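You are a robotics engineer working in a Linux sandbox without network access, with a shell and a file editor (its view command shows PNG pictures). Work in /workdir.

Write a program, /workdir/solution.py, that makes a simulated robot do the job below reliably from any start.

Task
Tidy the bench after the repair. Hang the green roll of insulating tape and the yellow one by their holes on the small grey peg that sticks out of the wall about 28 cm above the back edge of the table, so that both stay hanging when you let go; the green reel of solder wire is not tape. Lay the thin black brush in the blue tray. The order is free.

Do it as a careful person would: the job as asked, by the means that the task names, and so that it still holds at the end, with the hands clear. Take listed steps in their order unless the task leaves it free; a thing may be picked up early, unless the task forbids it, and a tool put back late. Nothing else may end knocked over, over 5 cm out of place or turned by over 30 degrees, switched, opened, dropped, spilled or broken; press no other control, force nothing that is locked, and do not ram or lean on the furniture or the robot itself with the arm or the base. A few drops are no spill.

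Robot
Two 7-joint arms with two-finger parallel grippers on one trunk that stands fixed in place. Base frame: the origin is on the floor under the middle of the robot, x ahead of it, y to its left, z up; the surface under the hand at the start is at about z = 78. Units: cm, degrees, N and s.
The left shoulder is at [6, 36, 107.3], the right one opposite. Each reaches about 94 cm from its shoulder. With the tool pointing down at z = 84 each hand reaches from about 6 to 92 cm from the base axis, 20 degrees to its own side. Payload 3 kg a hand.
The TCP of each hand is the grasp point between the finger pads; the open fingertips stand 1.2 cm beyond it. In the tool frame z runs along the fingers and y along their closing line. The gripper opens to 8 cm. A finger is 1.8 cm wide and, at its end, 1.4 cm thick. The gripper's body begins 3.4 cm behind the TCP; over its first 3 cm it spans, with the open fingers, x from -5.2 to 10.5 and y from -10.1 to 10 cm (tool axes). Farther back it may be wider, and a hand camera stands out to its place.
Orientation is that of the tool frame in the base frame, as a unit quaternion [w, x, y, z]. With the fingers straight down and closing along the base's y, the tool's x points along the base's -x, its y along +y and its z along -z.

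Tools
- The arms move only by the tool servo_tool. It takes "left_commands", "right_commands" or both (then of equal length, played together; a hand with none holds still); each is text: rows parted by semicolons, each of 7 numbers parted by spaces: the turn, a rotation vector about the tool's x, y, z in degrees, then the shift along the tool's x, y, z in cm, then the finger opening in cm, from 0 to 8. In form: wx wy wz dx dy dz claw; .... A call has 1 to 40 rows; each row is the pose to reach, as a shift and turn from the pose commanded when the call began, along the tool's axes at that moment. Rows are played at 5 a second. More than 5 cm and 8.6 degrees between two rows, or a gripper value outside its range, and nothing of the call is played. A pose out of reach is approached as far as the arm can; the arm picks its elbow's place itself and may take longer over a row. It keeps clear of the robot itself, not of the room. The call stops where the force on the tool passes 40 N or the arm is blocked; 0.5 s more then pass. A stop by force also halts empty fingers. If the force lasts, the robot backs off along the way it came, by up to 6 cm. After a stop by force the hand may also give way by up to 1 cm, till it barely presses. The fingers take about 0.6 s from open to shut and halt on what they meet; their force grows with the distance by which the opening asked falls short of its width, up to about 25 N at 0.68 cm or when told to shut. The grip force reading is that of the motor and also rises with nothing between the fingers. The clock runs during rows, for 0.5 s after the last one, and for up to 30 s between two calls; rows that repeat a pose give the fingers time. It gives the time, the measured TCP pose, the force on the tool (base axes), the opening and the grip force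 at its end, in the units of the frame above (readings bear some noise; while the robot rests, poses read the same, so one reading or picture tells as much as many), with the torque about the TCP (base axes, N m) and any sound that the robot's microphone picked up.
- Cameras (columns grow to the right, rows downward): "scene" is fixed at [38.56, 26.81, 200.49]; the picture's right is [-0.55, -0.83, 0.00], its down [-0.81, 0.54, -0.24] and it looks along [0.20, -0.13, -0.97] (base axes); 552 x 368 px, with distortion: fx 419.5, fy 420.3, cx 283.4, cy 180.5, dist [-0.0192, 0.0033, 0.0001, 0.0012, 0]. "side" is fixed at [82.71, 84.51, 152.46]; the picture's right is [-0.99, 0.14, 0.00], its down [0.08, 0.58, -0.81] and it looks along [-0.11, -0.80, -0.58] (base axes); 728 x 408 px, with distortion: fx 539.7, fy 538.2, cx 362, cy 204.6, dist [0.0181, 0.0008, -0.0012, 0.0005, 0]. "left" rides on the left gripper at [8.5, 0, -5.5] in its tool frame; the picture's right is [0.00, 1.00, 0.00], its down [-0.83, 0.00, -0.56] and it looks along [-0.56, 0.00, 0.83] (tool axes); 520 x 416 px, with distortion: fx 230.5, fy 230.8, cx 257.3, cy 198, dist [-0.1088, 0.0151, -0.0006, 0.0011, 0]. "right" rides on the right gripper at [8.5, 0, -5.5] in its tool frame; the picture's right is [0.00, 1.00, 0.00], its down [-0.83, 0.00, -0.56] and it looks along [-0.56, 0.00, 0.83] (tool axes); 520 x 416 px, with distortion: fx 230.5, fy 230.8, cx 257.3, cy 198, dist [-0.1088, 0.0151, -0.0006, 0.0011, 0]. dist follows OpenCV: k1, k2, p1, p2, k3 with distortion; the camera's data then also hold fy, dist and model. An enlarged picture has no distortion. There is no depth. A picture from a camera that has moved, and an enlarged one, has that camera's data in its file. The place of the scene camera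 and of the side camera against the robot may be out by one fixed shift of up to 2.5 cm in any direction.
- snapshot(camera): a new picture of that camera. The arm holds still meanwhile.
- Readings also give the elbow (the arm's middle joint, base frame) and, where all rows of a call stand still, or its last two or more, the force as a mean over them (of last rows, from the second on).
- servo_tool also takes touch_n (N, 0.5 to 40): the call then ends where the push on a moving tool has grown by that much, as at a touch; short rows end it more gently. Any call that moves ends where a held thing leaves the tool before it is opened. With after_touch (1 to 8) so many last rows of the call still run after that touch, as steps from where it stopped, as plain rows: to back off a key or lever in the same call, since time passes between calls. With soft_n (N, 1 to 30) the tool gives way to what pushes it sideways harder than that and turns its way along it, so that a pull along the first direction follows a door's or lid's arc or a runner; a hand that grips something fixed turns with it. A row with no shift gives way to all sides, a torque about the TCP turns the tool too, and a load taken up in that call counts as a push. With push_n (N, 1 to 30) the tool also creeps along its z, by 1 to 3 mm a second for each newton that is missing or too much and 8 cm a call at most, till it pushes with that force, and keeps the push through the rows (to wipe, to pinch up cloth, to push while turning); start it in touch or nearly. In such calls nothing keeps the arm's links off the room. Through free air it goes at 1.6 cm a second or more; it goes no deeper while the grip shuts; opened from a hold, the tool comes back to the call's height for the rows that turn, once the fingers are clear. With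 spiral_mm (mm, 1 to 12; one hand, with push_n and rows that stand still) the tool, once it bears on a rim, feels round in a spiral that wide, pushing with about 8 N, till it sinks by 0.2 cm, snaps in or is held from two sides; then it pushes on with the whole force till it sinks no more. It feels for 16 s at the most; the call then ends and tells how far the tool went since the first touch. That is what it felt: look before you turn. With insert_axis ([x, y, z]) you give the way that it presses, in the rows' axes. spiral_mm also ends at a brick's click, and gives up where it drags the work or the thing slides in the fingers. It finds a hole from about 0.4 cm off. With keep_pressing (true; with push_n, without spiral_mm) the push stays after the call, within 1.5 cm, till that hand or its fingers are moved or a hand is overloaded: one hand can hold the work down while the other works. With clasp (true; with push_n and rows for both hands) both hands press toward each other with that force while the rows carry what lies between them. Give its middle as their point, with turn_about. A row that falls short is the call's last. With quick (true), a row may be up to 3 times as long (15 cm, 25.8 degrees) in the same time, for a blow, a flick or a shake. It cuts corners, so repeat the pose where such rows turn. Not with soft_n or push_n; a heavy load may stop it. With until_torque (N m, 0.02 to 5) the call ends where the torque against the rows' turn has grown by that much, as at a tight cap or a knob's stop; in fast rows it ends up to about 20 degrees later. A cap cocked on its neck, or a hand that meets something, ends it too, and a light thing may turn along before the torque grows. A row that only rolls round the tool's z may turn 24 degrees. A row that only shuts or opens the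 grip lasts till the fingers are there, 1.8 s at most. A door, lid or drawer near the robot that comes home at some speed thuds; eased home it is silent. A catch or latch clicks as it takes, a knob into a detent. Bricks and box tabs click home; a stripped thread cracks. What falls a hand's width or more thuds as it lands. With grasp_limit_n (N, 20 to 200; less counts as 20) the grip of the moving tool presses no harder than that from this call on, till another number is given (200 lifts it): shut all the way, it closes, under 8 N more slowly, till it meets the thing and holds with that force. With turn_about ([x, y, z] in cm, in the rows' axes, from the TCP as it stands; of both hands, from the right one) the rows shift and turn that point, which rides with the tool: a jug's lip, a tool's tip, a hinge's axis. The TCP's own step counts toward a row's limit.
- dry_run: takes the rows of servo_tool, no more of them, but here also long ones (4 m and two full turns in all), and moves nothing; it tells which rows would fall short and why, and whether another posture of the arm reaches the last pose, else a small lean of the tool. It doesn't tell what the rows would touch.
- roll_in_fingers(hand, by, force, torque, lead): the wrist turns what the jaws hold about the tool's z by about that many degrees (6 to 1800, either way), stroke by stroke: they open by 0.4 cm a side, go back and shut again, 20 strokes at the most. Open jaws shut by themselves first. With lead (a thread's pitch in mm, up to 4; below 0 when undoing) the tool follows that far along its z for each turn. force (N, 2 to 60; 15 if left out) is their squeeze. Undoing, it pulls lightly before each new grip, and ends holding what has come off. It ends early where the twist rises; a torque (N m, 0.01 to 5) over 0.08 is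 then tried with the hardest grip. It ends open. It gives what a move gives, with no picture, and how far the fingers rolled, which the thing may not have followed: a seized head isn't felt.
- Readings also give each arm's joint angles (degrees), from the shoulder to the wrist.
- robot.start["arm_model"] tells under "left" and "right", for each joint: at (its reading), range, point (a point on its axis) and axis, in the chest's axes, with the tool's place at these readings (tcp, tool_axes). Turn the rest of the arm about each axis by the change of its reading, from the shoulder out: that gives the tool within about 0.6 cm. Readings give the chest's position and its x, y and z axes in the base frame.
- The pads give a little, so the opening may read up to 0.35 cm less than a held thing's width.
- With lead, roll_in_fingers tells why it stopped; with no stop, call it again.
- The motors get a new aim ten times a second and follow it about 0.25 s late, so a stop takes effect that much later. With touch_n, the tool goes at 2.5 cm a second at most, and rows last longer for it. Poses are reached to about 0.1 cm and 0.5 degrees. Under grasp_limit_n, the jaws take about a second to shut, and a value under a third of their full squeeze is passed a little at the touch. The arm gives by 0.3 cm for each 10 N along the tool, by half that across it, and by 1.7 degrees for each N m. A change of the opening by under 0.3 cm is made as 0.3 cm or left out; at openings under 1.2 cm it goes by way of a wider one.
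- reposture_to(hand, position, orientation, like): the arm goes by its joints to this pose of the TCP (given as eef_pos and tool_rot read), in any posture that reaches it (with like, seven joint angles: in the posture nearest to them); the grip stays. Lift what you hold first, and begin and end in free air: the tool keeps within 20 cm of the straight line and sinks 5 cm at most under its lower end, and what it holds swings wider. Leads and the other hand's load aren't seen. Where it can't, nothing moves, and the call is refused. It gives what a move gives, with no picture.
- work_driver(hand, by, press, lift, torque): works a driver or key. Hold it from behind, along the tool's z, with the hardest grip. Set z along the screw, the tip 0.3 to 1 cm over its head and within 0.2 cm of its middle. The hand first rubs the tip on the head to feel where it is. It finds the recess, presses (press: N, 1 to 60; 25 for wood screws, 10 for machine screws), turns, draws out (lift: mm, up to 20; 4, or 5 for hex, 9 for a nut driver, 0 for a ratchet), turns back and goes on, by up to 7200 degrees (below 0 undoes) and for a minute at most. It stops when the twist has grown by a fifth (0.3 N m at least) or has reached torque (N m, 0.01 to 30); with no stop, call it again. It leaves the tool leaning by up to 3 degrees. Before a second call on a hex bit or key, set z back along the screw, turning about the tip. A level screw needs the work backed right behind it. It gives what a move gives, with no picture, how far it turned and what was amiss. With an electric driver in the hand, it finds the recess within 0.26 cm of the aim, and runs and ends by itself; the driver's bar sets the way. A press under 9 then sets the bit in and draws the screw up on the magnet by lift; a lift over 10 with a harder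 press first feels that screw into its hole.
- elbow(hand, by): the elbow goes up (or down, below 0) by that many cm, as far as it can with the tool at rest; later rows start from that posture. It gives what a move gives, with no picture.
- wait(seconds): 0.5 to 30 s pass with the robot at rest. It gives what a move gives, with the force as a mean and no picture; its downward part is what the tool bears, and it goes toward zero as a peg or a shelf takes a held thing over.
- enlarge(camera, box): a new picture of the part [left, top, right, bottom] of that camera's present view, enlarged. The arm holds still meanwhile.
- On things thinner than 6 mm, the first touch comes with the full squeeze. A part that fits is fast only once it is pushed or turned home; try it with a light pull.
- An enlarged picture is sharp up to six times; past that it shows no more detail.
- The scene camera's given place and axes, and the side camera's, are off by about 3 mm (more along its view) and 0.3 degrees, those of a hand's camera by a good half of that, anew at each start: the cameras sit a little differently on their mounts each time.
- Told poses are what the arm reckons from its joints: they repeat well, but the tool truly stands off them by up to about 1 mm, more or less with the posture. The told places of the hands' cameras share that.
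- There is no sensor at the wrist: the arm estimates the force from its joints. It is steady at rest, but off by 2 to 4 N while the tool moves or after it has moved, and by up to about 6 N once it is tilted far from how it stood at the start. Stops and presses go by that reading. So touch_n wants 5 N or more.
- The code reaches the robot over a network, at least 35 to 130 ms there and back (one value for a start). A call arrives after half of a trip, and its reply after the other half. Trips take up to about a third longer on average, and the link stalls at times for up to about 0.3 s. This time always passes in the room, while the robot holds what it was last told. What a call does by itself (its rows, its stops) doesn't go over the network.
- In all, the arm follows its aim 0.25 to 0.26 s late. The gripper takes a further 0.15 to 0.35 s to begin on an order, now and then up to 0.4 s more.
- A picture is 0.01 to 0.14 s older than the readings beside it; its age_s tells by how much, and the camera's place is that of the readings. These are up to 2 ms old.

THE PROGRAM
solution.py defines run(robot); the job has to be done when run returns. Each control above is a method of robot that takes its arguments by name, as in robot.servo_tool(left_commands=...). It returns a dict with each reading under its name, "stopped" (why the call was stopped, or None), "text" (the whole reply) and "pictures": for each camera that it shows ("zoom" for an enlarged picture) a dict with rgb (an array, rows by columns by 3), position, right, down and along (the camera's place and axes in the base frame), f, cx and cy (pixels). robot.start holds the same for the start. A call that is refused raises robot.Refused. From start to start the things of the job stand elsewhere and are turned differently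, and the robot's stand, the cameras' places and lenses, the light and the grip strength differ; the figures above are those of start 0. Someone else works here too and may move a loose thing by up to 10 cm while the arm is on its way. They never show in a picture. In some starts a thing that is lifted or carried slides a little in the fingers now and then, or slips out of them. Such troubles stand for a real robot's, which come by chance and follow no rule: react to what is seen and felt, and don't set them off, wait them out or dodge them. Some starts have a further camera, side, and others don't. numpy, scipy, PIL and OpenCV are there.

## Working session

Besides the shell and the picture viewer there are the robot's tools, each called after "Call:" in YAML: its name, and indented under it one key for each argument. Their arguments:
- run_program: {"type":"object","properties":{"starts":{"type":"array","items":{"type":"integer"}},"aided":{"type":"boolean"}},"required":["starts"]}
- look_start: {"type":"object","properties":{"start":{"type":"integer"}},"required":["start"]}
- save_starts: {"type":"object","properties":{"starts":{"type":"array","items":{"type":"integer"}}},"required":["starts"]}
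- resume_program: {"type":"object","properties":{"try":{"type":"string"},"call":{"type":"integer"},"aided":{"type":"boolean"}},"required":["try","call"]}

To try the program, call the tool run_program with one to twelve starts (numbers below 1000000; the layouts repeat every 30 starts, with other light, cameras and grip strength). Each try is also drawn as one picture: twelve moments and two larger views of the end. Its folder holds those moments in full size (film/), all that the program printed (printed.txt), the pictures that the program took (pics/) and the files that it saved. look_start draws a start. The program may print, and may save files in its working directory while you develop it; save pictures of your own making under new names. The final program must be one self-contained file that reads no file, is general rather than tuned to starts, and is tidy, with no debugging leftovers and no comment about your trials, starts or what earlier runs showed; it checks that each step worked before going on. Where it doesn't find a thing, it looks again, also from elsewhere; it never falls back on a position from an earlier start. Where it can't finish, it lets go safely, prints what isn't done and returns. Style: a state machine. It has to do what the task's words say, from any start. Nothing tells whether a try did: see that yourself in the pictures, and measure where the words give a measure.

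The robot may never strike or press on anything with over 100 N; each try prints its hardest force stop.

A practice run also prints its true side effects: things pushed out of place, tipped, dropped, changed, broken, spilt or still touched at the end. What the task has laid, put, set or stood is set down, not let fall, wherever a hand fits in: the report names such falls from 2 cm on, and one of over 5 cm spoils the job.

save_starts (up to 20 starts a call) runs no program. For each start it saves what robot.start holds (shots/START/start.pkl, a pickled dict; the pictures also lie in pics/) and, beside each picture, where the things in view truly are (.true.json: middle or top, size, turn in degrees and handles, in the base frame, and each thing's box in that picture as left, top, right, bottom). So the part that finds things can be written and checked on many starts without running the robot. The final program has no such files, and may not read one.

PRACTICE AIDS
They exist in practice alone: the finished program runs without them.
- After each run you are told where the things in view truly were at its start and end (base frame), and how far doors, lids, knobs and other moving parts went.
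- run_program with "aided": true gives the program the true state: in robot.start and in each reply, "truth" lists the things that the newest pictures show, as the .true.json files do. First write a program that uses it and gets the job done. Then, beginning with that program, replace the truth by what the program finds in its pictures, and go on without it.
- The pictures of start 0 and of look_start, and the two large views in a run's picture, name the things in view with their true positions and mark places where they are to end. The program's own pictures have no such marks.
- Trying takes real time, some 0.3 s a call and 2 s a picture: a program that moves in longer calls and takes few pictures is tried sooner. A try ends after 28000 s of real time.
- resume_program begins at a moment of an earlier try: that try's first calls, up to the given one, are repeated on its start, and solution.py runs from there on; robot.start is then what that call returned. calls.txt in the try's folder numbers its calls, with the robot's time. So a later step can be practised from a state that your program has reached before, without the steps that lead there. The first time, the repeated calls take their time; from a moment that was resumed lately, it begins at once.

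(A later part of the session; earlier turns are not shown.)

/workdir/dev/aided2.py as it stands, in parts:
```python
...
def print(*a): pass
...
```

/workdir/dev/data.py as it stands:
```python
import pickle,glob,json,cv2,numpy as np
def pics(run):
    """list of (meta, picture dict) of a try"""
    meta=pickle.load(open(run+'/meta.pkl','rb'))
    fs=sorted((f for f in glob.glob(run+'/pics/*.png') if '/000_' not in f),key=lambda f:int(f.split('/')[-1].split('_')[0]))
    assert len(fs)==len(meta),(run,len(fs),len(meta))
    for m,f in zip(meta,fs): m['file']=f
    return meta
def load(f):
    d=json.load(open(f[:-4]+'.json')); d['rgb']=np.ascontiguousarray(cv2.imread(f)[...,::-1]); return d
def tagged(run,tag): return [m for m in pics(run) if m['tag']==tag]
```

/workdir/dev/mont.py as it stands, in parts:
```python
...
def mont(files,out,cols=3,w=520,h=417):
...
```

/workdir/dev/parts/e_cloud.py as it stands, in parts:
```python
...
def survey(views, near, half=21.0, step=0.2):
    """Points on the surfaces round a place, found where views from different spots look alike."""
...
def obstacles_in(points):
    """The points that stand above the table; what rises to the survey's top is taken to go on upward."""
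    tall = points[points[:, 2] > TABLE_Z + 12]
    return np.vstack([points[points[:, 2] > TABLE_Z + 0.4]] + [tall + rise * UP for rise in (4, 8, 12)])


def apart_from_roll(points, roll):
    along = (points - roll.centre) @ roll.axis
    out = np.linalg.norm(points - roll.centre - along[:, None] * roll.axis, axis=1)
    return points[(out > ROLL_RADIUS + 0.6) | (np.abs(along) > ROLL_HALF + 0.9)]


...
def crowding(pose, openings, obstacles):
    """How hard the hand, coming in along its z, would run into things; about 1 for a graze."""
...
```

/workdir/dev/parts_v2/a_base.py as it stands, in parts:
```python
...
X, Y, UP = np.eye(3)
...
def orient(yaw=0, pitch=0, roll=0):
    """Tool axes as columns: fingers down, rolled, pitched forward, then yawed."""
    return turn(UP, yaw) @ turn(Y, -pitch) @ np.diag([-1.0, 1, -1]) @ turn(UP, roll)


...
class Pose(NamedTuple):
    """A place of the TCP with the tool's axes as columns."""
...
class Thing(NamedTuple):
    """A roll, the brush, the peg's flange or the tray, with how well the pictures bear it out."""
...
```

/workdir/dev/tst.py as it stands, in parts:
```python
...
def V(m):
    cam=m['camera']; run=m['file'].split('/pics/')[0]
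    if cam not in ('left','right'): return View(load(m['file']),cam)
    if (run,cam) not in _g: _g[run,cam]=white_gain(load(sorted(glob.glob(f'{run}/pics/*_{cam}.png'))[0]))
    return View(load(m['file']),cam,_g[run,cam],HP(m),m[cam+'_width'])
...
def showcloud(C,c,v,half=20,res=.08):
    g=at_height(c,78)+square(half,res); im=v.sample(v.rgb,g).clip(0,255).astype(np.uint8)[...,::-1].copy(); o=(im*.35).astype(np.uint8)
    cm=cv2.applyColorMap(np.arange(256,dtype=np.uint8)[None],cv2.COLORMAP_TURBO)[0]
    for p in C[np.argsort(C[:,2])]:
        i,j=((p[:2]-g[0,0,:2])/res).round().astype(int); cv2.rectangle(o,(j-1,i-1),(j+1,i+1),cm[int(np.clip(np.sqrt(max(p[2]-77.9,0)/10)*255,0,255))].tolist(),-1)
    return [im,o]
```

Call:
run_program:
  starts: [1,8,12,15,33,36,39,41]
  aided: true

```text
start 1: the program ran to its end; ended at 212 s after 163 calls; force stops 0; side effects: none; picture: runs/020_start1/film.png
truly, at the start (base frame, cm): insulating tape middle [74.5, 16.5, 78.9], turned -90.0 degrees; tape peg top [101.0, 25.0, 106.5], turned -90.0 degrees; insulating tape middle [66.5, 16.0, 78.9], turned -90.0 degrees; anti-static brush middle [32.0, 12.9, 78.7], turned -30.0 degrees; parts tray top [32.0, -37.0, 78.3], turned 0.0 degrees; yellow and red screwdriver middle [58.8, -9.3, 80.8], turned -75.0 degrees; remote list key middle [52.3, -9.8, 79.7], slid to -0.0 (shut 0.0, open 0.1); remote number seven key middle [53.4, -9.7, 79.7], slid to -0.0 (shut 0.0, open 0.1); remote number four key middle [54.6, -9.5, 79.7], slid to -0.0 (shut 0.0, open 0.1); remote number zero key middle [52.5, -11.4, 79.7], slid to -0.0 (shut 0.0, open 0.1); remote number eight key middle [53.6, -11.2, 79.7], slid to -0.0 (shut 0.0, open 0.1); remote number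 one key middle [55.7, -9.4, 79.7], slid to -0.0 (shut 0.0, open 0.1); remote number five key middle [54.7, -11.1, 79.7], slid to -0.0 (shut 0.0, open 0.1); remote number two key middle [55.9, -11.0, 79.7], slid to -0.0 (shut 0.0, open 0.1); remote last key middle [52.7, -13.0, 79.7], slid to -0.0 (shut 0.0, open 0.1); remote number nine key middle [53.8, -12.8, 79.7], slid to -0.0 (shut 0.0, open 0.1)
truly, at the end (base frame, cm): insulating tape middle [102.8, 25.0, 104.7], turned 83.0 degrees; tape peg top [101.0, 25.0, 106.5], turned -90.0 degrees; insulating tape middle [100.5, 25.0, 104.9], turned 82.0 degrees; anti-static brush middle [36.6, -35.7, 79.1], turned -90.0 degrees; parts tray top [32.0, -37.0, 78.3], turned 0.0 degrees; ultrasonic bath lid middle [57.6, 65.0, 90.1], turned to -0.0 degrees (shut 0.0, open 105.0); heating plate middle [56.0, 33.5, 81.5], turned -90.0 degrees; charger start key middle [47.3, -46.3, 79.7], slid to -0.0 (shut 0.0, open 0.2); battery charger middle [53.5, -43.5, 79.9], turned -90.0 degrees; heating plate dial middle [48.6, 27.3, 81.1], turned to 0.0 degrees (shut 0.0, open 270.0); spare phone battery middle [50.0, -34.4, 78.2], turned -88.0 degrees; green circuit board middle [49.5, 50.5, 78.1], turned -10.0 degrees; soldering iron middle [62.4, -58.5, 82.1], turned 90.0 degrees; polishing sponge middle [33.0, 45.0, 78.9]; soldering iron lead middle [58.8, -52.6, 78.8]; spare phone battery middle [32.0, -42.0, 78.6], turned 2.0 degrees
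truly, parts that move: remote list key slides from 0 (shut) to 1 (open) mm: -0 at the start, -0 to -0 on the way, -0 at the end; remote number seven key slides from 0 (shut) to 1 (open) mm: -0 at the start, -0 to -0 on the way, -0 at the end; remote number four key slides from 0 (shut) to 1 (open) mm: -0 at the start, -0 to -0 on the way, -0 at the end; remote number zero key slides from 0 (shut) to 1 (open) mm: -0 at the start, -0 to -0 on the way, -0 at the end; remote number eight key slides from 0 (shut) to 1 (open) mm: -0 at the start, -0 to -0 on the way, -0 at the end; remote number one key slides from 0 (shut) to 1 (open) mm: -0 at the start, -0 to -0 on the way, -0 at the end; remote number five key slides from 0 (shut) to 1 (open) mm: -0 at the start, -0 to -0 on the way, -0 at the end; remote number two key slides from 0 (shut) to 1 (open) mm: -0 at the start, -0 to -0 on the way, -0 at the end
Setback with the yellow roll: it is not seen to lie where it did.

start 8: the program ran to its end; ended at 190 s after 151 calls; force stops 0; side effects: none; picture: runs/020_start8/film.png
truly, at the start (base frame, cm): insulating tape middle [74.5, 16.5, 78.9], turned -90.0 degrees; tape peg top [101.0, 25.0, 106.5], turned -90.0 degrees; insulating tape middle [66.5, 16.0, 78.9], turned -90.0 degrees; anti-static brush middle [28.6, 0.9, 78.7], turned 140.0 degrees; parts tray top [32.0, -37.0, 78.3], turned 0.0 degrees; heating plate dial middle [48.6, 27.3, 81.1], turned to 0.0 degrees (shut 0.0, open 270.0); heating plate middle [56.0, 33.5, 81.5], turned -90.0 degrees; yellow and red screwdriver middle [58.8, -9.3, 80.8], turned -75.0 degrees; cell tester slider middle [52.3, 19.4, 80.7], slid to -0.0 (shut 0.0, open 0.4); remote number three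 key middle [56.0, -12.6, 79.7], slid to -0.0 (shut 0.0, open 0.1); remote number two key middle [55.9, -11.0, 79.7], slid to -0.0 (shut 0.0, open 0.1); remote number six key middle [54.9, -12.7, 79.7], slid to -0.0 (shut 0.0, open 0.1); remote number five key middle [54.7, -11.1, 79.7], slid to -0.0 (shut 0.0, open 0.1); remote text key middle [57.3, -12.4, 79.7], slid to -0.0 (shut 0.0, open 0.1); remote number nine key middle [53.8, -12.8, 79.7], slid to -0.0 (shut 0.0, open 0.1); remote number eight key middle [53.6, -11.2, 79.7], slid to -0.0 (shut 0.0, open 0.1)
truly, at the end (base frame, cm): insulating tape middle [102.4, 25.0, 104.7], turned 82.0 degrees; tape peg top [101.0, 25.0, 106.5], turned -90.0 degrees; insulating tape middle [99.9, 25.0, 104.9], turned 16.0 degrees; anti-static brush middle [36.9, -36.8, 79.1], turned 90.0 degrees; parts tray top [32.0, -37.0, 78.3], turned 0.0 degrees; ultrasonic bath lid middle [57.6, 65.0, 90.1], turned to -0.0 degrees (shut 0.0, open 105.0); heating plate middle [56.0, 33.5, 81.5], turned -90.0 degrees; charger start key middle [47.3, -46.3, 79.7], slid to -0.0 (shut 0.0, open 0.2); battery charger middle [53.5, -43.5, 79.9], turned -90.0 degrees; heating plate dial middle [48.6, 27.3, 81.1], turned to 0.0 degrees (shut 0.0, open 270.0); spare phone battery middle [50.0, -34.4, 78.2], turned -88.0 degrees; green circuit board middle [49.5, 50.5, 78.1], turned -10.0 degrees; soldering iron middle [62.4, -58.5, 82.1], turned 90.0 degrees; polishing sponge middle [33.0, 45.0, 78.9]; soldering iron lead middle [58.8, -52.6, 78.8]; spare phone battery middle [32.0, -42.0, 78.6], turned 2.0 degrees
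truly, parts that move: heating plate dial turns from 0 (shut) to 270 (open) degrees: 0 at the start, 0 to 0 on the way, 0 at the end; cell tester slider slides from 0 (shut) to 4 (open) mm: -0 at the start, -0 to -0 on the way, -0 at the end; remote number three key slides from 0 (shut) to 1 (open) mm: -0 at the start, -0 to -0 on the way, -0 at the end; remote number two key slides from 0 (shut) to 1 (open) mm: -0 at the start, -0 to -0 on the way, -0 at the end; remote number six key slides from 0 (shut) to 1 (open) mm: -0 at the start, -0 to -0 on the way, -0 at the end; remote number five key slides from 0 (shut) to 1 (open) mm: -0 at the start, -0 to -0 on the way, -0 at the end; remote text key slides from 0 (shut) to 1 (open) mm: -0 at the start, -0 to -0 on the way, -0 at the end; remote number nine key slides from 0 (shut) to 1 (open) mm: -0 at the start, -0 to -0 on the way, -0 at the end

start 12: the program ran to its end; ended at 202 s after 168 calls; force stops 0; side effects: none; picture: runs/020_start12/film.png
truly, at the start (base frame, cm): insulating tape middle [74.5, 16.5, 78.9], turned -90.0 degrees; tape peg top [101.0, 25.0, 106.5], turned -90.0 degrees; insulating tape middle [66.5, 16.0, 78.9], turned -90.0 degrees; anti-static brush middle [24.2, 3.2, 78.7], turned 117.0 degrees; parts tray top [32.0, -37.0, 78.3], turned 0.0 degrees; heating plate middle [56.0, 33.5, 81.5], turned -90.0 degrees
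truly, at the end (base frame, cm): insulating tape middle [102.3, 25.0, 104.7], turned -83.0 degrees; tape peg top [101.0, 25.0, 106.5], turned -90.0 degrees; insulating tape middle [100.1, 25.0, 104.9], turned 20.0 degrees; anti-static brush middle [36.8, -36.6, 79.1], turned 90.0 degrees; parts tray top [32.0, -37.0, 78.3], turned 0.0 degrees; ultrasonic bath lid middle [57.6, 65.0, 90.1], turned to -0.0 degrees (shut 0.0, open 105.0); heating plate middle [56.0, 33.5, 81.5], turned -90.0 degrees; charger start key middle [47.3, -46.3, 79.7], slid to -0.0 (shut 0.0, open 0.2); battery charger middle [53.5, -43.5, 79.9], turned -90.0 degrees; heating plate dial middle [48.6, 27.3, 81.1], turned to 0.0 degrees (shut 0.0, open 270.0); spare phone battery middle [50.0, -34.4, 78.2], turned -88.0 degrees; green circuit board middle [49.5, 50.5, 78.1], turned -10.0 degrees; soldering iron middle [62.4, -58.5, 82.1], turned 90.0 degrees; soldering iron lead middle [58.8, -52.6, 78.8]; polishing sponge middle [33.0, 45.0, 78.9]; spare phone battery middle [32.0, -42.0, 78.6], turned 2.0 degrees
truly, parts that move: charger start key slides from 0 (shut) to 2 (open) mm: -0 at the start, -0 to -0 on the way, -0 at the end; spray bottle trigger turns from 0 (shut) to 20 (open) degrees: -0 at the start, -0 to -0 on the way, -0 at the end; press crank turns from 0 (shut) to 1440 (open) degrees: 0 at the start, 0 to 0 on the way, 0 at the end; press platen slides from 0 (shut) to 24 (open) mm: 0 at the start, 0 to 0 on the way, 0 at the end; label printer key slides from 0 (shut) to 2 (open) mm: -0 at the start, -0 to -0 on the way, -0 at the end; cell tester slider slides from 0 (shut) to 4 (open) mm: -0 at the start, -0 to -0 on the way, -0 at the end; remote power key slides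 from 0 (shut) to 1 (open) mm: -0 at the start, -0 to -0 on the way, -0 at the end; heating plate dial turns from 0 (shut) to 270 (open) degrees: 0 at the start, 0 to 0 on the way, 0 at the end
Setback with the green roll: stopped in row 3 (left hand): the held thing left the tool.

start 15: the program ran to its end; ended at 175 s after 142 calls; force stops 0; side effects: none; picture: runs/020_start15/film.png
truly, at the start (base frame, cm): insulating tape middle [74.5, 16.5, 78.9], turned -90.0 degrees; tape peg top [101.0, 25.0, 106.5], turned -90.0 degrees; insulating tape middle [66.5, 16.0, 78.9], turned -90.0 degrees; anti-static brush middle [33.0, -11.6, 78.7], turned 31.0 degrees; parts tray top [32.0, -37.0, 78.3], turned 0.0 degrees; heating plate middle [56.0, 33.5, 81.5], turned -90.0 degrees; heating plate dial middle [48.6, 27.3, 81.1], turned to 0.0 degrees (shut 0.0, open 270.0); remote last key middle [52.7, -13.0, 79.7], slid to -0.0 (shut 0.0, open 0.1); remote number nine key middle [53.8, -12.8, 79.7], slid to -0.0 (shut 0.0, open 0.1); remote number zero key middle [52.5, -11.4, 79.7], slid to -0.0 (shut 0.0, open 0.1); yellow and red screwdriver middle [58.8, -9.3, 80.8], turned -75.0 degrees; remote number six key middle [54.9, -12.7, 79.7], slid to -0.0 (shut 0.0, open 0.1); remote number eight key middle [53.6, -11.2, 79.7], slid to -0.0 (shut 0.0, open 0.1); remote number five key middle [54.7, -11.1, 79.7], slid to -0.0 (shut 0.0, open 0.1); remote list key middle [52.3, -9.8, 79.7], slid to -0.0 (shut 0.0, open 0.1); remote number seven key middle [53.4, -9.6, 79.7], slid to -0.0 (shut 0.0, open 0.1)
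truly, at the end (base frame, cm): insulating tape middle [102.4, 25.0, 104.7], turned 6.0 degrees; tape peg top [101.0, 25.0, 106.5], turned -90.0 degrees; insulating tape middle [100.3, 25.0, 104.9], turned 75.0 degrees; anti-static brush middle [36.7, -34.3, 79.1], turned 90.0 degrees; parts tray top [32.0, -37.0, 78.3], turned 0.0 degrees; ultrasonic bath lid middle [57.6, 65.0, 90.1], turned to -0.0 degrees (shut 0.0, open 105.0); heating plate middle [56.0, 33.5, 81.5], turned -90.0 degrees; charger start key middle [47.3, -46.3, 79.7], slid to -0.0 (shut 0.0, open 0.2); battery charger middle [53.5, -43.5, 79.9], turned -90.0 degrees; heating plate dial middle [48.6, 27.3, 81.1], turned to 0.0 degrees (shut 0.0, open 270.0); spare phone battery middle [50.0, -34.4, 78.2], turned -88.0 degrees; green circuit board middle [49.5, 50.5, 78.1], turned -10.0 degrees; soldering iron middle [62.4, -58.5, 82.1], turned 90.0 degrees; polishing sponge middle [33.0, 45.0, 78.9]; soldering iron lead middle [58.8, -52.6, 78.8]; spare phone battery middle [32.0, -42.0, 78.6], turned 2.0 degrees
truly, parts that move: heating plate dial turns from 0 (shut) to 270 (open) degrees: 0 at the start, 0 to 0 on the way, 0 at the end; remote last key slides from 0 (shut) to 1 (open) mm: -0 at the start, -0 to -0 on the way, -0 at the end; remote number nine key slides from 0 (shut) to 1 (open) mm: -0 at the start, -0 to -0 on the way, -0 at the end; remote number zero key slides from 0 (shut) to 1 (open) mm: -0 at the start, -0 to -0 on the way, -0 at the end; remote number six key slides from 0 (shut) to 1 (open) mm: -0 at the start, -0 to -0 on the way, -0 at the end; remote number eight key slides from 0 (shut) to 1 (open) mm: -0 at the start, -0 to -0 on the way, -0 at the end; remote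 number five key slides from 0 (shut) to 1 (open) mm: -0 at the start, -0 to -0 on the way, -0 at the end; remote list key slides from 0 (shut) to 1 (open) mm: -0 at the start, -0 to -0 on the way, -0 at the end

start 33: the program ran to its end; ended at 174 s after 142 calls; force stops 0; side effects: none; picture: runs/020_start33/film.png
truly, at the start (base frame, cm): insulating tape middle [74.5, 21.5, 78.9], turned -90.0 degrees; tape peg top [101.0, 30.0, 106.5], turned -90.0 degrees; insulating tape middle [66.5, 21.0, 78.9], turned -90.0 degrees; anti-static brush middle [29.7, -8.5, 78.7], turned 19.0 degrees; parts tray top [32.0, -32.0, 78.3], turned 0.0 degrees; heating plate dial middle [48.6, 32.3, 81.1], turned to 0.0 degrees (shut 0.0, open 270.0); cell tester slider middle [52.3, 24.4, 80.7], slid to -0.0 (shut 0.0, open 0.4); heating plate middle [56.0, 38.5, 81.5], turned -90.0 degrees; cell tester middle [50.5, 21.5, 79.4], turned -90.0 degrees; triple-a cell middle [57.8, 21.5, 78.9], turned -90.0 degrees; triple-a cell middle [59.5, 21.5, 78.9], turned -90.0 degrees; triple-a cell middle [61.2, 21.5, 78.9], turned -90.0 degrees; cell dish middle [59.5, 21.5, 78.7], turned -90.0 degrees
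truly, at the end (base frame, cm): insulating tape middle [102.7, 30.0, 104.7], turned -4.0 degrees; tape peg top [101.0, 30.0, 106.5], turned -90.0 degrees; insulating tape middle [100.5, 30.0, 104.9], turned 71.0 degrees; anti-static brush middle [36.9, -30.1, 79.1], turned -90.0 degrees; parts tray top [32.0, -32.0, 78.3], turned 0.0 degrees; heating plate middle [56.0, 38.5, 81.5], turned -90.0 degrees; charger start key middle [47.3, -41.3, 79.7], slid to -0.0 (shut 0.0, open 0.2); battery charger middle [53.5, -38.5, 79.9], turned -90.0 degrees; soldering iron middle [62.4, -53.5, 82.1], turned 90.0 degrees; soldering iron lead middle [58.8, -47.6, 78.8]; cell tester slider middle [52.3, 24.4, 80.7], slid to -0.0 (shut 0.0, open 0.4); ultrasonic bath lid middle [57.6, 70.0, 90.1], turned to -0.0 degrees (shut 0.0, open 105.0); spare phone battery middle [50.0, -29.4, 78.2], turned -88.0 degrees; polishing sponge middle [33.0, 50.0, 78.9]; spare phone battery middle [32.0, -37.0, 78.6], turned 2.0 degrees; soldering iron stand middle [60.9, -53.5, 80.8], turned 90.0 degrees
truly, parts that move: heating plate dial turns from 0 (shut) to 270 (open) degrees: 0 at the start, 0 to 0 on the way, 0 at the end; cell tester slider slides from 0 (shut) to 4 (open) mm: -0 at the start, -0 to -0 on the way, -0 at the end; spray bottle trigger turns from 0 (shut) to 20 (open) degrees: -0 at the start, -0 to -0 on the way, -0 at the end; press crank turns from 0 (shut) to 1440 (open) degrees: 0 at the start, 0 to 0 on the way, 0 at the end; label printer key slides from 0 (shut) to 2 (open) mm: -0 at the start, -0 to -0 on the way, -0 at the end; remote power key slides from 0 (shut) to 1 (open) mm: -0 at the start, -0 to -0 on the way, -0 at the end; camera screw turns from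 0 (shut) to 1080 (open) degrees: 0 at the start, 0 to 0 on the way, 0 at the end; press platen slides from 0 (shut) to 24 (open) mm: 0 at the start, 0 to 0 on the way, 0 at the end

start 36: the program ran to its end; ended at 200 s after 162 calls; force stops 0; side effects: none; picture: runs/020_start36/film.png
truly, at the start (base frame, cm): insulating tape middle [74.5, 21.5, 78.9], turned -90.0 degrees; tape peg top [101.0, 30.0, 106.5], turned -90.0 degrees; insulating tape middle [66.5, 21.0, 78.9], turned -90.0 degrees; anti-static brush middle [35.7, 12.8, 78.7], turned 115.0 degrees; parts tray top [32.0, -32.0, 78.3], turned 0.0 degrees; heating plate middle [56.0, 38.5, 81.5], turned -90.0 degrees; heating plate dial middle [48.6, 32.3, 81.1], turned to 0.0 degrees (shut 0.0, open 270.0); cell tester slider middle [52.3, 24.4, 80.7], slid to -0.0 (shut 0.0, open 0.4); yellow and red screwdriver middle [58.8, -4.3, 80.8], turned -75.0 degrees; remote number three key middle [56.0, -7.6, 79.7], slid to -0.0 (shut 0.0, open 0.1); remote number six key middle [54.9, -7.7, 79.7], slid to -0.0 (shut 0.0, open 0.1); remote text key middle [57.3, -7.4, 79.7], slid to -0.0 (shut 0.0, open 0.1); remote number nine key middle [53.8, -7.8, 79.7], slid to -0.0 (shut 0.0, open 0.1); remote channel down key middle [58.5, -7.2, 79.7], slid to -0.0 (shut 0.0, open 0.1); remote last key middle [52.7, -8.0, 79.7], slid to -0.0 (shut 0.0, open 0.1); remote exit key middle [61.5, -7.2, 79.7], slid to -0.0 (shut 0.0, open 0.1)
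truly, at the end (base frame, cm): insulating tape middle [102.4, 30.0, 104.7], turned 10.0 degrees; tape peg top [101.0, 30.0, 106.5], turned -90.0 degrees; insulating tape middle [100.2, 30.0, 104.9], turned -13.0 degrees; anti-static brush middle [37.4, -31.8, 79.1], turned 90.0 degrees; parts tray top [32.0, -32.0, 78.3], turned 0.0 degrees; heating plate middle [56.0, 38.5, 81.5], turned -90.0 degrees; charger start key middle [47.3, -41.3, 79.7], slid to -0.0 (shut 0.0, open 0.2); battery charger middle [53.5, -38.5, 79.9], turned -90.0 degrees; soldering iron middle [62.4, -53.5, 82.1], turned 90.0 degrees; soldering iron lead middle [58.8, -47.6, 78.8]; cell tester slider middle [52.3, 24.4, 80.7], slid to -0.0 (shut 0.0, open 0.4); ultrasonic bath lid middle [57.6, 70.0, 90.1], turned to -0.0 degrees (shut 0.0, open 105.0); spare phone battery middle [50.0, -29.4, 78.2], turned -88.0 degrees; green circuit board middle [49.5, 55.5, 78.1], turned -10.0 degrees; spare phone battery middle [32.0, -37.0, 78.6], turned 2.0 degrees; polishing sponge middle [33.0, 50.0, 78.9]
truly, parts that move: heating plate dial turns from 0 (shut) to 270 (open) degrees: 0 at the start, 0 to 0 on the way, 0 at the end; cell tester slider slides from 0 (shut) to 4 (open) mm: -0 at the start, -0 to -0 on the way, -0 at the end; remote number three key slides from 0 (shut) to 1 (open) mm: -0 at the start, -0 to -0 on the way, -0 at the end; remote number six key slides from 0 (shut) to 1 (open) mm: -0 at the start, -0 to -0 on the way, -0 at the end; remote text key slides from 0 (shut) to 1 (open) mm: -0 at the start, -0 to -0 on the way, -0 at the end; remote number nine key slides from 0 (shut) to 1 (open) mm: -0 at the start, -0 to -0 on the way, -0 at the end; remote channel down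 key slides from 0 (shut) to 1 (open) mm: -0 at the start, -0 to -0 on the way, -0 at the end; remote last key slides from 0 (shut) to 1 (open) mm: -0 at the start, -0 to -0 on the way, -0 at the end
Setback with the yellow roll: the hand met something on its way down.

start 39: the program ran to its end; ended at 194 s after 162 calls; force stops 0; side effects: none; picture: runs/020_start39/film.png
truly, at the start (base frame, cm): insulating tape middle [74.5, 21.5, 78.9], turned -90.0 degrees; tape peg top [101.0, 30.0, 106.5], turned -90.0 degrees; insulating tape middle [66.5, 21.0, 78.9], turned -90.0 degrees; anti-static brush middle [32.8, 7.1, 78.7], turned -23.0 degrees; parts tray top [32.0, -32.0, 78.3], turned 0.0 degrees; heating plate dial middle [48.6, 32.3, 81.1], turned to 0.0 degrees (shut 0.0, open 270.0); yellow and red screwdriver middle [58.8, -4.3, 80.8], turned -75.0 degrees; cell tester slider middle [52.3, 24.4, 80.7], slid to -0.0 (shut 0.0, open 0.4); heating plate middle [56.0, 38.5, 81.5], turned -90.0 degrees; remote number three key middle [56.0, -7.6, 79.7], slid to -0.0 (shut 0.0, open 0.1); remote text key middle [57.3, -7.4, 79.7], slid to -0.0 (shut 0.0, open 0.1); remote number six key middle [54.9, -7.7, 79.7], slid to -0.0 (shut 0.0, open 0.1); remote channel down key middle [58.5, -7.2, 79.7], slid to -0.0 (shut 0.0, open 0.1); remote number two key middle [55.9, -6.0, 79.7], slid to -0.0 (shut 0.0, open 0.1); remote mute key middle [57.1, -5.8, 79.7], slid to -0.0 (shut 0.0, open 0.1); remote number nine key middle [53.8, -7.8, 79.7], slid to -0.0 (shut 0.0, open 0.1)
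truly, at the end (base frame, cm): insulating tape middle [102.4, 30.0, 104.7], turned 87.0 degrees; tape peg top [101.0, 30.0, 106.5], turned -90.0 degrees; insulating tape middle [100.2, 30.0, 104.9], turned 39.0 degrees; anti-static brush middle [37.2, -31.8, 79.1], turned 90.0 degrees; parts tray top [32.0, -32.0, 78.3], turned 0.0 degrees; heating plate middle [56.0, 38.5, 81.5], turned -90.0 degrees; heating plate dial middle [48.6, 32.3, 81.1], turned to 0.0 degrees (shut 0.0, open 270.0); charger start key middle [47.3, -41.3, 79.7], slid to -0.0 (shut 0.0, open 0.2); battery charger middle [53.5, -38.5, 79.9], turned -90.0 degrees; soldering iron middle [62.4, -53.5, 82.1], turned 90.0 degrees; soldering iron lead middle [58.8, -47.6, 78.8]; cell tester slider middle [52.3, 24.4, 80.7], slid to -0.0 (shut 0.0, open 0.4); ultrasonic bath lid middle [57.6, 70.0, 90.1], turned to -0.0 degrees (shut 0.0, open 105.0); spare phone battery middle [50.0, -29.4, 78.2], turned -88.0 degrees; spare phone battery middle [32.0, -37.0, 78.6], turned 2.0 degrees; soldering iron stand middle [60.9, -53.5, 80.8], turned 90.0 degrees
truly, parts that move: heating plate dial turns from 0 (shut) to 270 (open) degrees: 0 at the start, 0 to 0 on the way, 0 at the end; cell tester slider slides from 0 (shut) to 4 (open) mm: -0 at the start, -0 to -0 on the way, -0 at the end; remote number three key slides from 0 (shut) to 1 (open) mm: -0 at the start, -0 to -0 on the way, -0 at the end; remote text key slides from 0 (shut) to 1 (open) mm: -0 at the start, -0 to -0 on the way, -0 at the end; remote number six key slides from 0 (shut) to 1 (open) mm: -0 at the start, -0 to -0 on the way, -0 at the end; remote channel down key slides from 0 (shut) to 1 (open) mm: -0 at the start, -0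 to -0 on the way, -0 at the end; remote number two key slides from 0 (shut) to 1 (open) mm: -0 at the start, -0 to -0 on the way, -0 at the end; remote mute key slides from 0 (shut) to 1 (open) mm: -0 at the start, -0 to -0 on the way, -0 at the end
Setback with the green roll: it is not seen to lie where it did.

start 41: the program ran to its end; ended at 188 s after 143 calls; force stops 0; side effects: none; picture: runs/020_start41/film.png
truly, at the start (base frame, cm): insulating tape middle [74.3, 18.3, 78.9], turned -173.0 degrees; tape peg top [101.0, 25.0, 106.5], turned -90.0 degrees; insulating tape middle [66.5, 16.0, 78.9], turned -90.0 degrees; anti-static brush middle [36.2, -1.9, 78.7], turned 107.0 degrees; parts tray top [32.0, -37.0, 78.3], turned 0.0 degrees; heating plate middle [56.0, 33.5, 81.5], turned -90.0 degrees; heating plate dial middle [48.6, 27.3, 81.1], turned to 0.0 degrees (shut 0.0, open 270.0); cell tester slider middle [52.3, 19.3, 80.7], slid to -0.0 (shut 0.0, open 0.4); triple-a cell middle [57.8, 16.5, 78.9], turned -90.0 degrees; cell tester middle [50.5, 16.5, 79.4], turned -90.0 degrees; triple-a cell middle [59.5, 16.5, 78.9], turned -90.0 degrees; triple-a cell middle [61.2, 16.5, 78.9], turned -90.0 degrees; cell dish middle [59.5, 16.5, 78.7], turned -90.0 degrees; yellow and red screwdriver middle [58.8, -9.3, 80.8], turned -75.0 degrees; remote text key middle [57.2, -12.4, 79.7], slid to -0.0 (shut 0.0, open 0.1); remote channel down key middle [58.5, -12.3, 79.7], slid to -0.0 (shut 0.0, open 0.1)
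truly, at the end (base frame, cm): insulating tape middle [103.0, 25.0, 104.7], turned -91.0 degrees; tape peg top [101.0, 25.0, 106.5], turned -90.0 degrees; insulating tape middle [100.6, 25.0, 104.9], turned 67.0 degrees; anti-static brush middle [36.8, -36.6, 79.1], turned 90.0 degrees; parts tray top [32.0, -37.0, 78.3], turned 0.0 degrees; ultrasonic bath lid middle [57.6, 65.0, 90.1], turned to -0.0 degrees (shut 0.0, open 105.0); heating plate middle [56.0, 33.5, 81.5], turned -90.0 degrees; charger start key middle [47.3, -46.3, 79.7], slid to -0.0 (shut 0.0, open 0.2); battery charger middle [53.5, -43.5, 79.9], turned -90.0 degrees; heating plate dial middle [48.6, 27.3, 81.1], turned to 0.0 degrees (shut 0.0, open 270.0); spare phone battery middle [50.0, -34.4, 78.2], turned -88.0 degrees; green circuit board middle [49.5, 50.5, 78.1], turned -10.0 degrees; soldering iron middle [62.4, -58.5, 82.1], turned 90.0 degrees; polishing sponge middle [33.0, 45.0, 78.9]; soldering iron lead middle [58.8, -52.6, 78.8]; spare phone battery middle [32.0, -42.0, 78.6], turned 2.0 degrees
truly, parts that move: heating plate dial turns from 0 (shut) to 270 (open) degrees: 0 at the start, 0 to 0 on the way, 0 at the end; cell tester slider slides from 0 (shut) to 4 (open) mm: -0 at the start, -0 to -0 on the way, -0 at the end; remote text key slides from 0 (shut) to 1 (open) mm: -0 at the start, -0 to -0 on the way, -0 at the end; remote channel down key slides from 0 (shut) to 1 (open) mm: -0 at the start, -0 to -0 on the way, -0 at the end; charger start key slides from 0 (shut) to 2 (open) mm: -0 at the start, -0 to -0 on the way, -0 at the end; spray bottle trigger turns from 0 (shut) to 20 (open) degrees: -0 at the start, -0 to -0 on the way, -0 at the end; press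 crank turns from 0 (shut) to 1440 (open) degrees: 0 at the start, 0 to 0 on the way, 0 at the end; press platen slides from 0 (shut) to 24 (open) mm: 0 at the start, 0 to 0 on the way, 0 at the end
```

```bash
cd /workdir; grep -B12 -A8 "SETBACK" runs/020_start36/log.txt | cut -c1-210; echo; grep -B8 -A6 "SETBACK" runs/020_start12/log.txt | cut -c1-200
```

```text
  #61 servo l 66.3 [66.96, 15.95, 103.12] w 7.94 [10, 25, 9, 89, 0, 76, 19] F [-2.4, -1.6, -1.2] 
  #63 servo l 67.6 [70.42, 20.99, 102.97] w 7.94 [7, 29, 7, 83, -1, 79, 14] F [-0.7, -1.9, -2.0] 
  #65 servo l 68.9 [66.94, 26.07, 103.12] w 7.94 [4, 20, 6, 96, -1, 74, 10] F [-0.9, -0.4, -1.1] 
  #67 servo l 70.0 [66.88, 20.93, 103.08] w 7.94 [7, 22, 8, 93, 0, 75, 14] F [-1.0, 0.9, -0.1] 
   found [66.46 20.93 78.9 ] [ 0. -0.  1.] 1.0
STATE grip_roll the yellow roll
   plan [66.46 20.93 79.4 ] yaw 75 z [-0.  0. -1.] 8.0 cost 0.82
  #70 servo l 76.8 [66.47, 20.91, 94.4] w 7.94 [16, 21, -3, 110, 2, 49, 88] F [-0.8, -2.2, 1.3] 
  #71 servo l 77.7 [66.46, 20.93, 88.43] w 7.94 [16, 27, -2, 111, 2, 43, 87] F [-0.6, -0.5, -0.2] 
   see [66.69 21.06 78.74] [0. 0. 1.] 0.97 tool [-0.19 -0.21  9.69]
  #73 servo l 82.1 [66.61, 21.05, 80.56] w 7.96 [16, 36, -2, 110, 2, 35, 87] F [0.2, -0.1, 0.6] stopped in row 8 (left hand): the force on the tool changed by as much as was asked; the commanded pose now li
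   see [66.65 21.14 78.68] [0. 0. 1.] 0.99 tool [-0.1  -0.03  1.88]
!! SETBACK GRIP_ROLL the hand met something on its way down
STATE recover the yellow roll
  #75 servo l 83.6 [66.45, 20.96, 88.32] w 7.94 [17, 27, -3, 111, 2, 42, 87] F [2.6, -1.2, -0.9] 
  #76 servo l 85.0 [66.46, 20.92, 94.46] w 7.94 [17, 21, -3, 110, 2, 49, 88] F [-0.2, -0.9, -1.4] 
STATE next_task the yellow roll
STATE find_roll the yellow roll
  #77 servo l 87.8 [67.08, 21.08, 103.14] w 7.94 [7, 22, 7, 93, 0, 75, 14] F [-0.1, 0.6, -2.3] 
  #79 servo l 88.9 [62.78, 21.0, 102.99] w 7.94 [8, 15, 7, 104, 1, 72, 15] F [1.2, -0.1, -0.4] 
  #81 servo l 90.2 [66.8, 15.93, 103.11] w 7.94 [11, 24, 8, 89, 0, 77, 18] F [1.7, 0.3, -0.2] 

   see [74.29 16.51 79.05] [-0.  0.  1.] 0.98 tool [0.01 0.02 0.39]
  #35 servo l 37.6 [74.34, 16.4, 79.47] w 5.93 [13, 50, 4, 85, -4, 46, 3] F [1.0, 1.6, -1.4] 
      truth insu[74.5, 16.3, 79.0]/-90/0
  #36 servo l 39.1 [74.2, 16.32, 88.48] w 5.93 [12, 40, 4, 88, -4, 52, 3] F [2.4, 1.4, -4.0] 
      truth insu[74.3, 16.2, 88.0]/-90/1
   see [74.03 16.23 88.14] [-0.02  0.01  1.  ] 1.0 tool [ 0.14 -0.13  0.34]
  #38 servo l 40.5 [74.3, 16.26, 94.26] w 3.71 [12, 36, 5, 86, -3, 58, 3] F [1.4, -0.1, -1.8] stopped in row 3 (left hand): the held thing left the tool; the commanded pose is now the measured one hea
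      truth insu[74.0, 16.2, 78.9]/-86/0
!! SETBACK GRIP_ROLL stopped in row 3 (left hand): the held thing left the tool
STATE recover the green roll
  #39 servo l 41.2 [74.3, 16.26, 94.26] w 0.0 [12, 36, 5, 86, -3, 58, 3] F [1.0, -0.2, -0.9] 
  #40 servo l 42.4 [74.3, 16.26, 94.25] w 1.99 [12, 36, 5, 86, -3, 58, 3] F [0.9, -0.2, -0.8] 
  #41 servo l 43.1 [74.3, 16.26, 94.25] w 1.99 [12, 36, 5, 86, -3, 58, 3] F [0.9, -0.2, -0.8] 
STATE next_task the green roll
STATE find_roll the green roll
```

View /workdir/runs/020_start36/film.png

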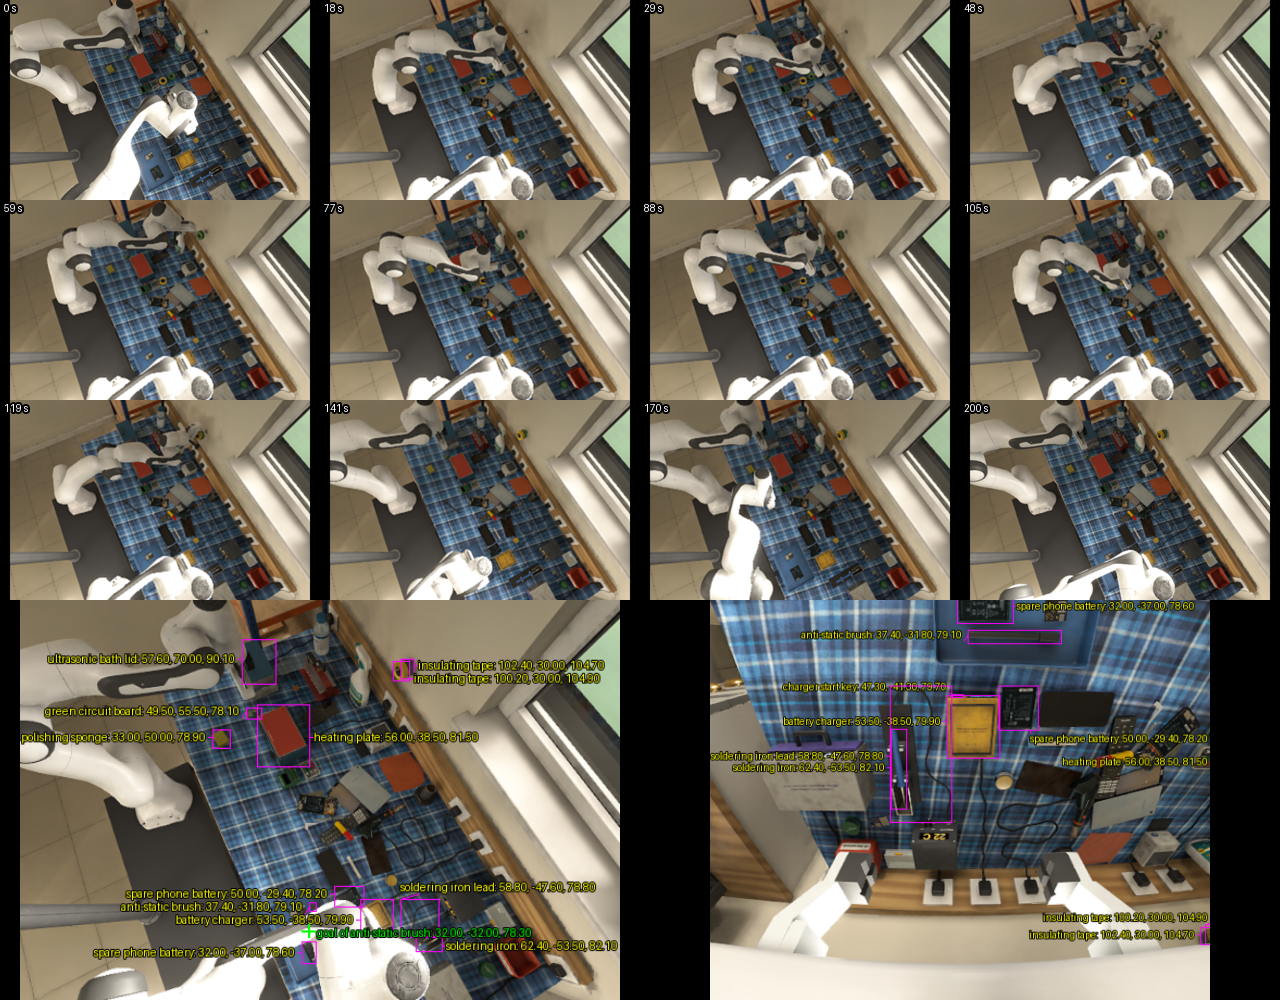

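```bash
cd /workdir; ls runs/020_start36/pics | grep -E "^0(6[6-9]|7[0-9])" | grep png; grep -E "plan" runs/020_start36/log.txt; python3 - <<'EOF'
import cv2,glob,numpy as np
fs=sorted(glob.glob('/workdir/runs/020_start36/pics/*left*.png'))
print([f.split('/')[-1] for f in fs][14:34])
EOF
```

```text
068_left.png
071_left.png
073_left.png
075_left.png
077_left.png
   plan [74.52 21.42 79.4 ] yaw 0 z [-0.  0. -1.] 8.0 cost -0.01
   plan [66.46 20.93 79.4 ] yaw 75 z [-0.  0. -1.] 8.0 cost 0.82
   plan [66.48 20.93 79.4 ] yaw 0 z [-0.  0. -1.] 8.0 cost 0.44
   plan [35.5 13.3 79.4] yaw 115 z [-0.  0. -1.] 3.6 cost 0.17
   plan [ 37.35 -31.35  79.65] yaw 90 z [ 0.  0. -1.] 1.9 cost 0.37
['043_left.png', '049_left.png', '054_left.png', '064_left.png', '068_left.png', '071_left.png', '073_left.png', '075_left.png', '077_left.png', '080_left.png', '085_left.png', '088_left.png', '093_left.png', '095_left.png', '097_left.png', '099_left.png', '102_left.png', '104_left.png', '109_left.png', '112_left.png']
```

```bash
cd /workdir; python3 - <<'EOF'
import cv2,numpy as np
ims=[cv2.imread(f'/workdir/runs/020_start36/pics/{n}_left.png') for n in ('077','085','088','102')]
cv2.imwrite('/workdir/view/m.png',np.vstack([np.hstack(ims[:2]),np.hstack(ims[2:])]))
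EOF
```

```text
(no output)
```

View /workdir/view/m.png

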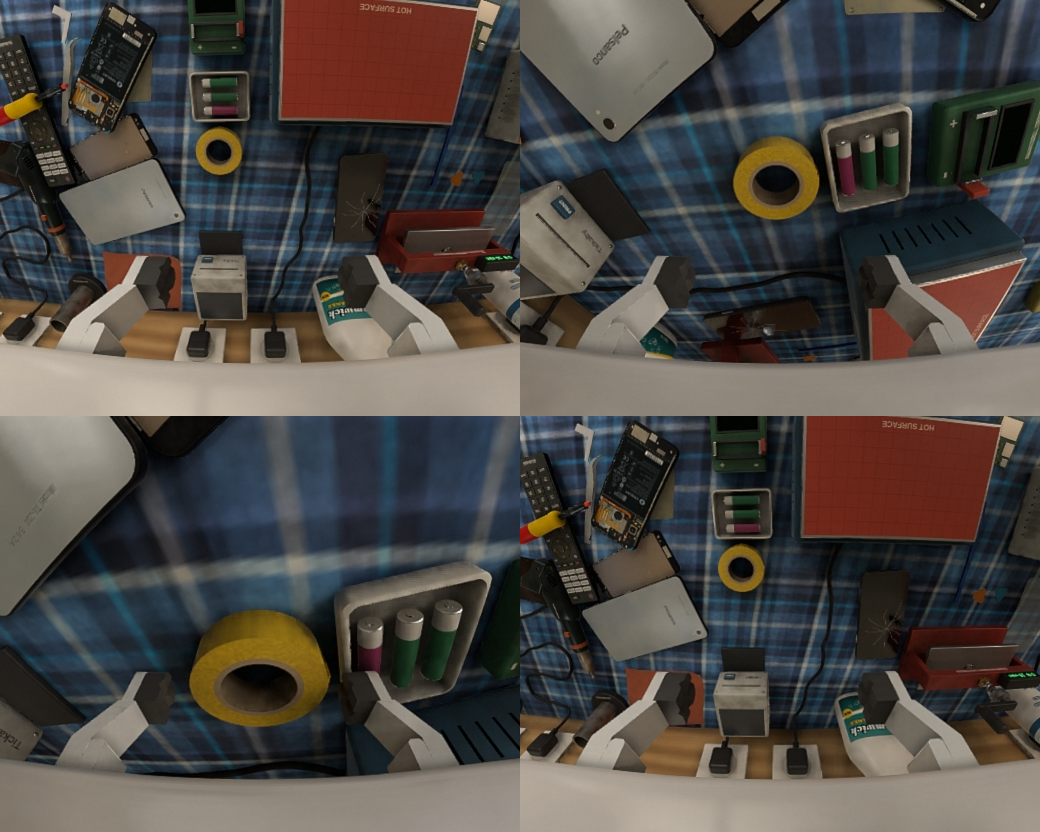

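```bash
cd /workdir; cat dev/tst.py; python3 - <<'EOF'
import pickle
M=pickle.load(open('/workdir/runs/020_start36/meta.pkl','rb'))
print([(m['n'],m['tag'][:6]) for m in M][8:40])
EOF
```

```text
import sys,glob,time,json,pickle; sys.path.insert(0,'/workdir/dev')
from data import *; from mont import mont
for f in sorted(glob.glob('/workdir/dev/parts/*.py')): exec(compile(open(f).read(),f,'exec'))
np.set_printoptions(precision=2,suppress=True,linewidth=220)
RUNS=[f'/workdir/runs/006_start{s}' for s in [4]+list(range(9,20))]
_g={}
def q2R(q): return Rotation.from_quat([*q[1:],q[0]]).as_matrix()
def V(m):
    cam=m['camera']; run=m['file'].split('/pics/')[0]
    if cam not in ('left','right'): return View(load(m['file']),cam)
    if (run,cam) not in _g: _g[run,cam]=white_gain(load(sorted(glob.glob(f'{run}/pics/*_{cam}.png'))[0]))
    return View(load(m['file']),cam,_g[run,cam],HP(m),m[cam+'_width'])
def HP(m): return Pose(np.array(m[m['camera']+'_eef_pos']),q2R(m[m['camera']+'_tool_rot']))
def TR(m,name): return [t for t in m['truth'] or [] if t['name']==name]
def draw(v,ptsets,mask=None):
    im=np.clip(v.rgb*(0.5+0.5*v.clear[...,None]),0,255).astype(np.uint8)[...,::-1].copy()
    if mask is not None: im[mask&~ndimage.binary_erosion(mask)]=(255,255,255)
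    for P in ptsets:
        for u in v.project(P): cv2.circle(im,(int(round(u[0])),int(round(u[1]))),1,(255,0,255),-1)
    return im
def showcloud(C,c,v,half=20,res=.08):
    g=at_height(c,78)+square(half,res); im=v.sample(v.rgb,g).clip(0,255).astype(np.uint8)[...,::-1].copy(); o=(im*.35).astype(np.uint8)
    cm=cv2.applyColorMap(np.arange(256,dtype=np.uint8)[None],cv2.COLORMAP_TURBO)[0]
    for p in C[np.argsort(C[:,2])]:
        i,j=((p[:2]-g[0,0,:2])/res).round().astype(int); cv2.rectangle(o,(j-1,i-1),(j+1,i+1),cm[int(np.clip(np.sqrt(max(p[2]-77.9,0)/10)*255,0,255))].tolist(),-1)
    return [im,o]
[(15, 'find_p'), (18, 'find_r'), (20, 'find_r'), (22, 'find_r'), (24, 'find_r'), (26, 'find_r'), (28, 'find_r'), (32, 'grip_r'), (34, 'grip_r'), (37, 'grip_r'), (42, 'carry_'), (46, 'hang_r'), (54, 'check_'), (55, 'check_'), (58, 'find_r'), (60, 'find_r'), (62, 'find_r'), (64, 'find_r'), (66, 'find_r'), (68, 'find_r'), (72, 'grip_r'), (74, 'grip_r'), (78, 'find_r'), (80, 'find_r'), (82, 'find_r'), (84, 'find_r'), (86, 'find_r'), (88, 'find_r'), (92, 'grip_r'), (94, 'grip_r'), (97, 'grip_r'), (102, 'carry_')]
```

```bash
cd /workdir; cat > /tmp/t.py <<'EOF'
exec(open('/workdir/dev/tst.py').read())
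M=pics('/workdir/runs/020_start36')
ims=[]
for ns in ((68,66,64,62,60),(88,86,84,82,80)):
    vs=[V(next(m for m in M if m['n']==n)) for n in ns]
    roll=Thing(np.array([66.46,20.93,78.9]),UP)
    P=apart_from_roll(survey(vs,roll.centre),roll)
    ims+=showcloud(P,roll.centre,vs[0],half=14,res=.06)
    ob=obstacles_in(P)
    for yaw in range(-90,91,15):
        pose=Pose(np.array([66.46,20.93,79.4]),orient(yaw))
        print(yaw, round(crowding(pose,(8,6.2),ob),2), end=' | ')
    print()
mont(ims,'/workdir/view/m.png',2,470,470)
EOF
python3 /tmp/t.py
```

```text
-90 1.97 | -75 12.19 | -60 20.18 | -45 16.54 | -30 1.09 | -15 1.11 | 0 1.03 | 15 8.46 | 30 14.03 | 45 12.83 | 60 1.82 | 75 0.6 | 90 1.97 | 
-90 4.6 | -75 12.86 | -60 23.55 | -45 20.27 | -30 1.42 | -15 0.72 | 0 0.45 | 15 9.36 | 30 16.77 | 45 17.3 | 60 5.05 | 75 3.86 | 90 4.6 | 
```

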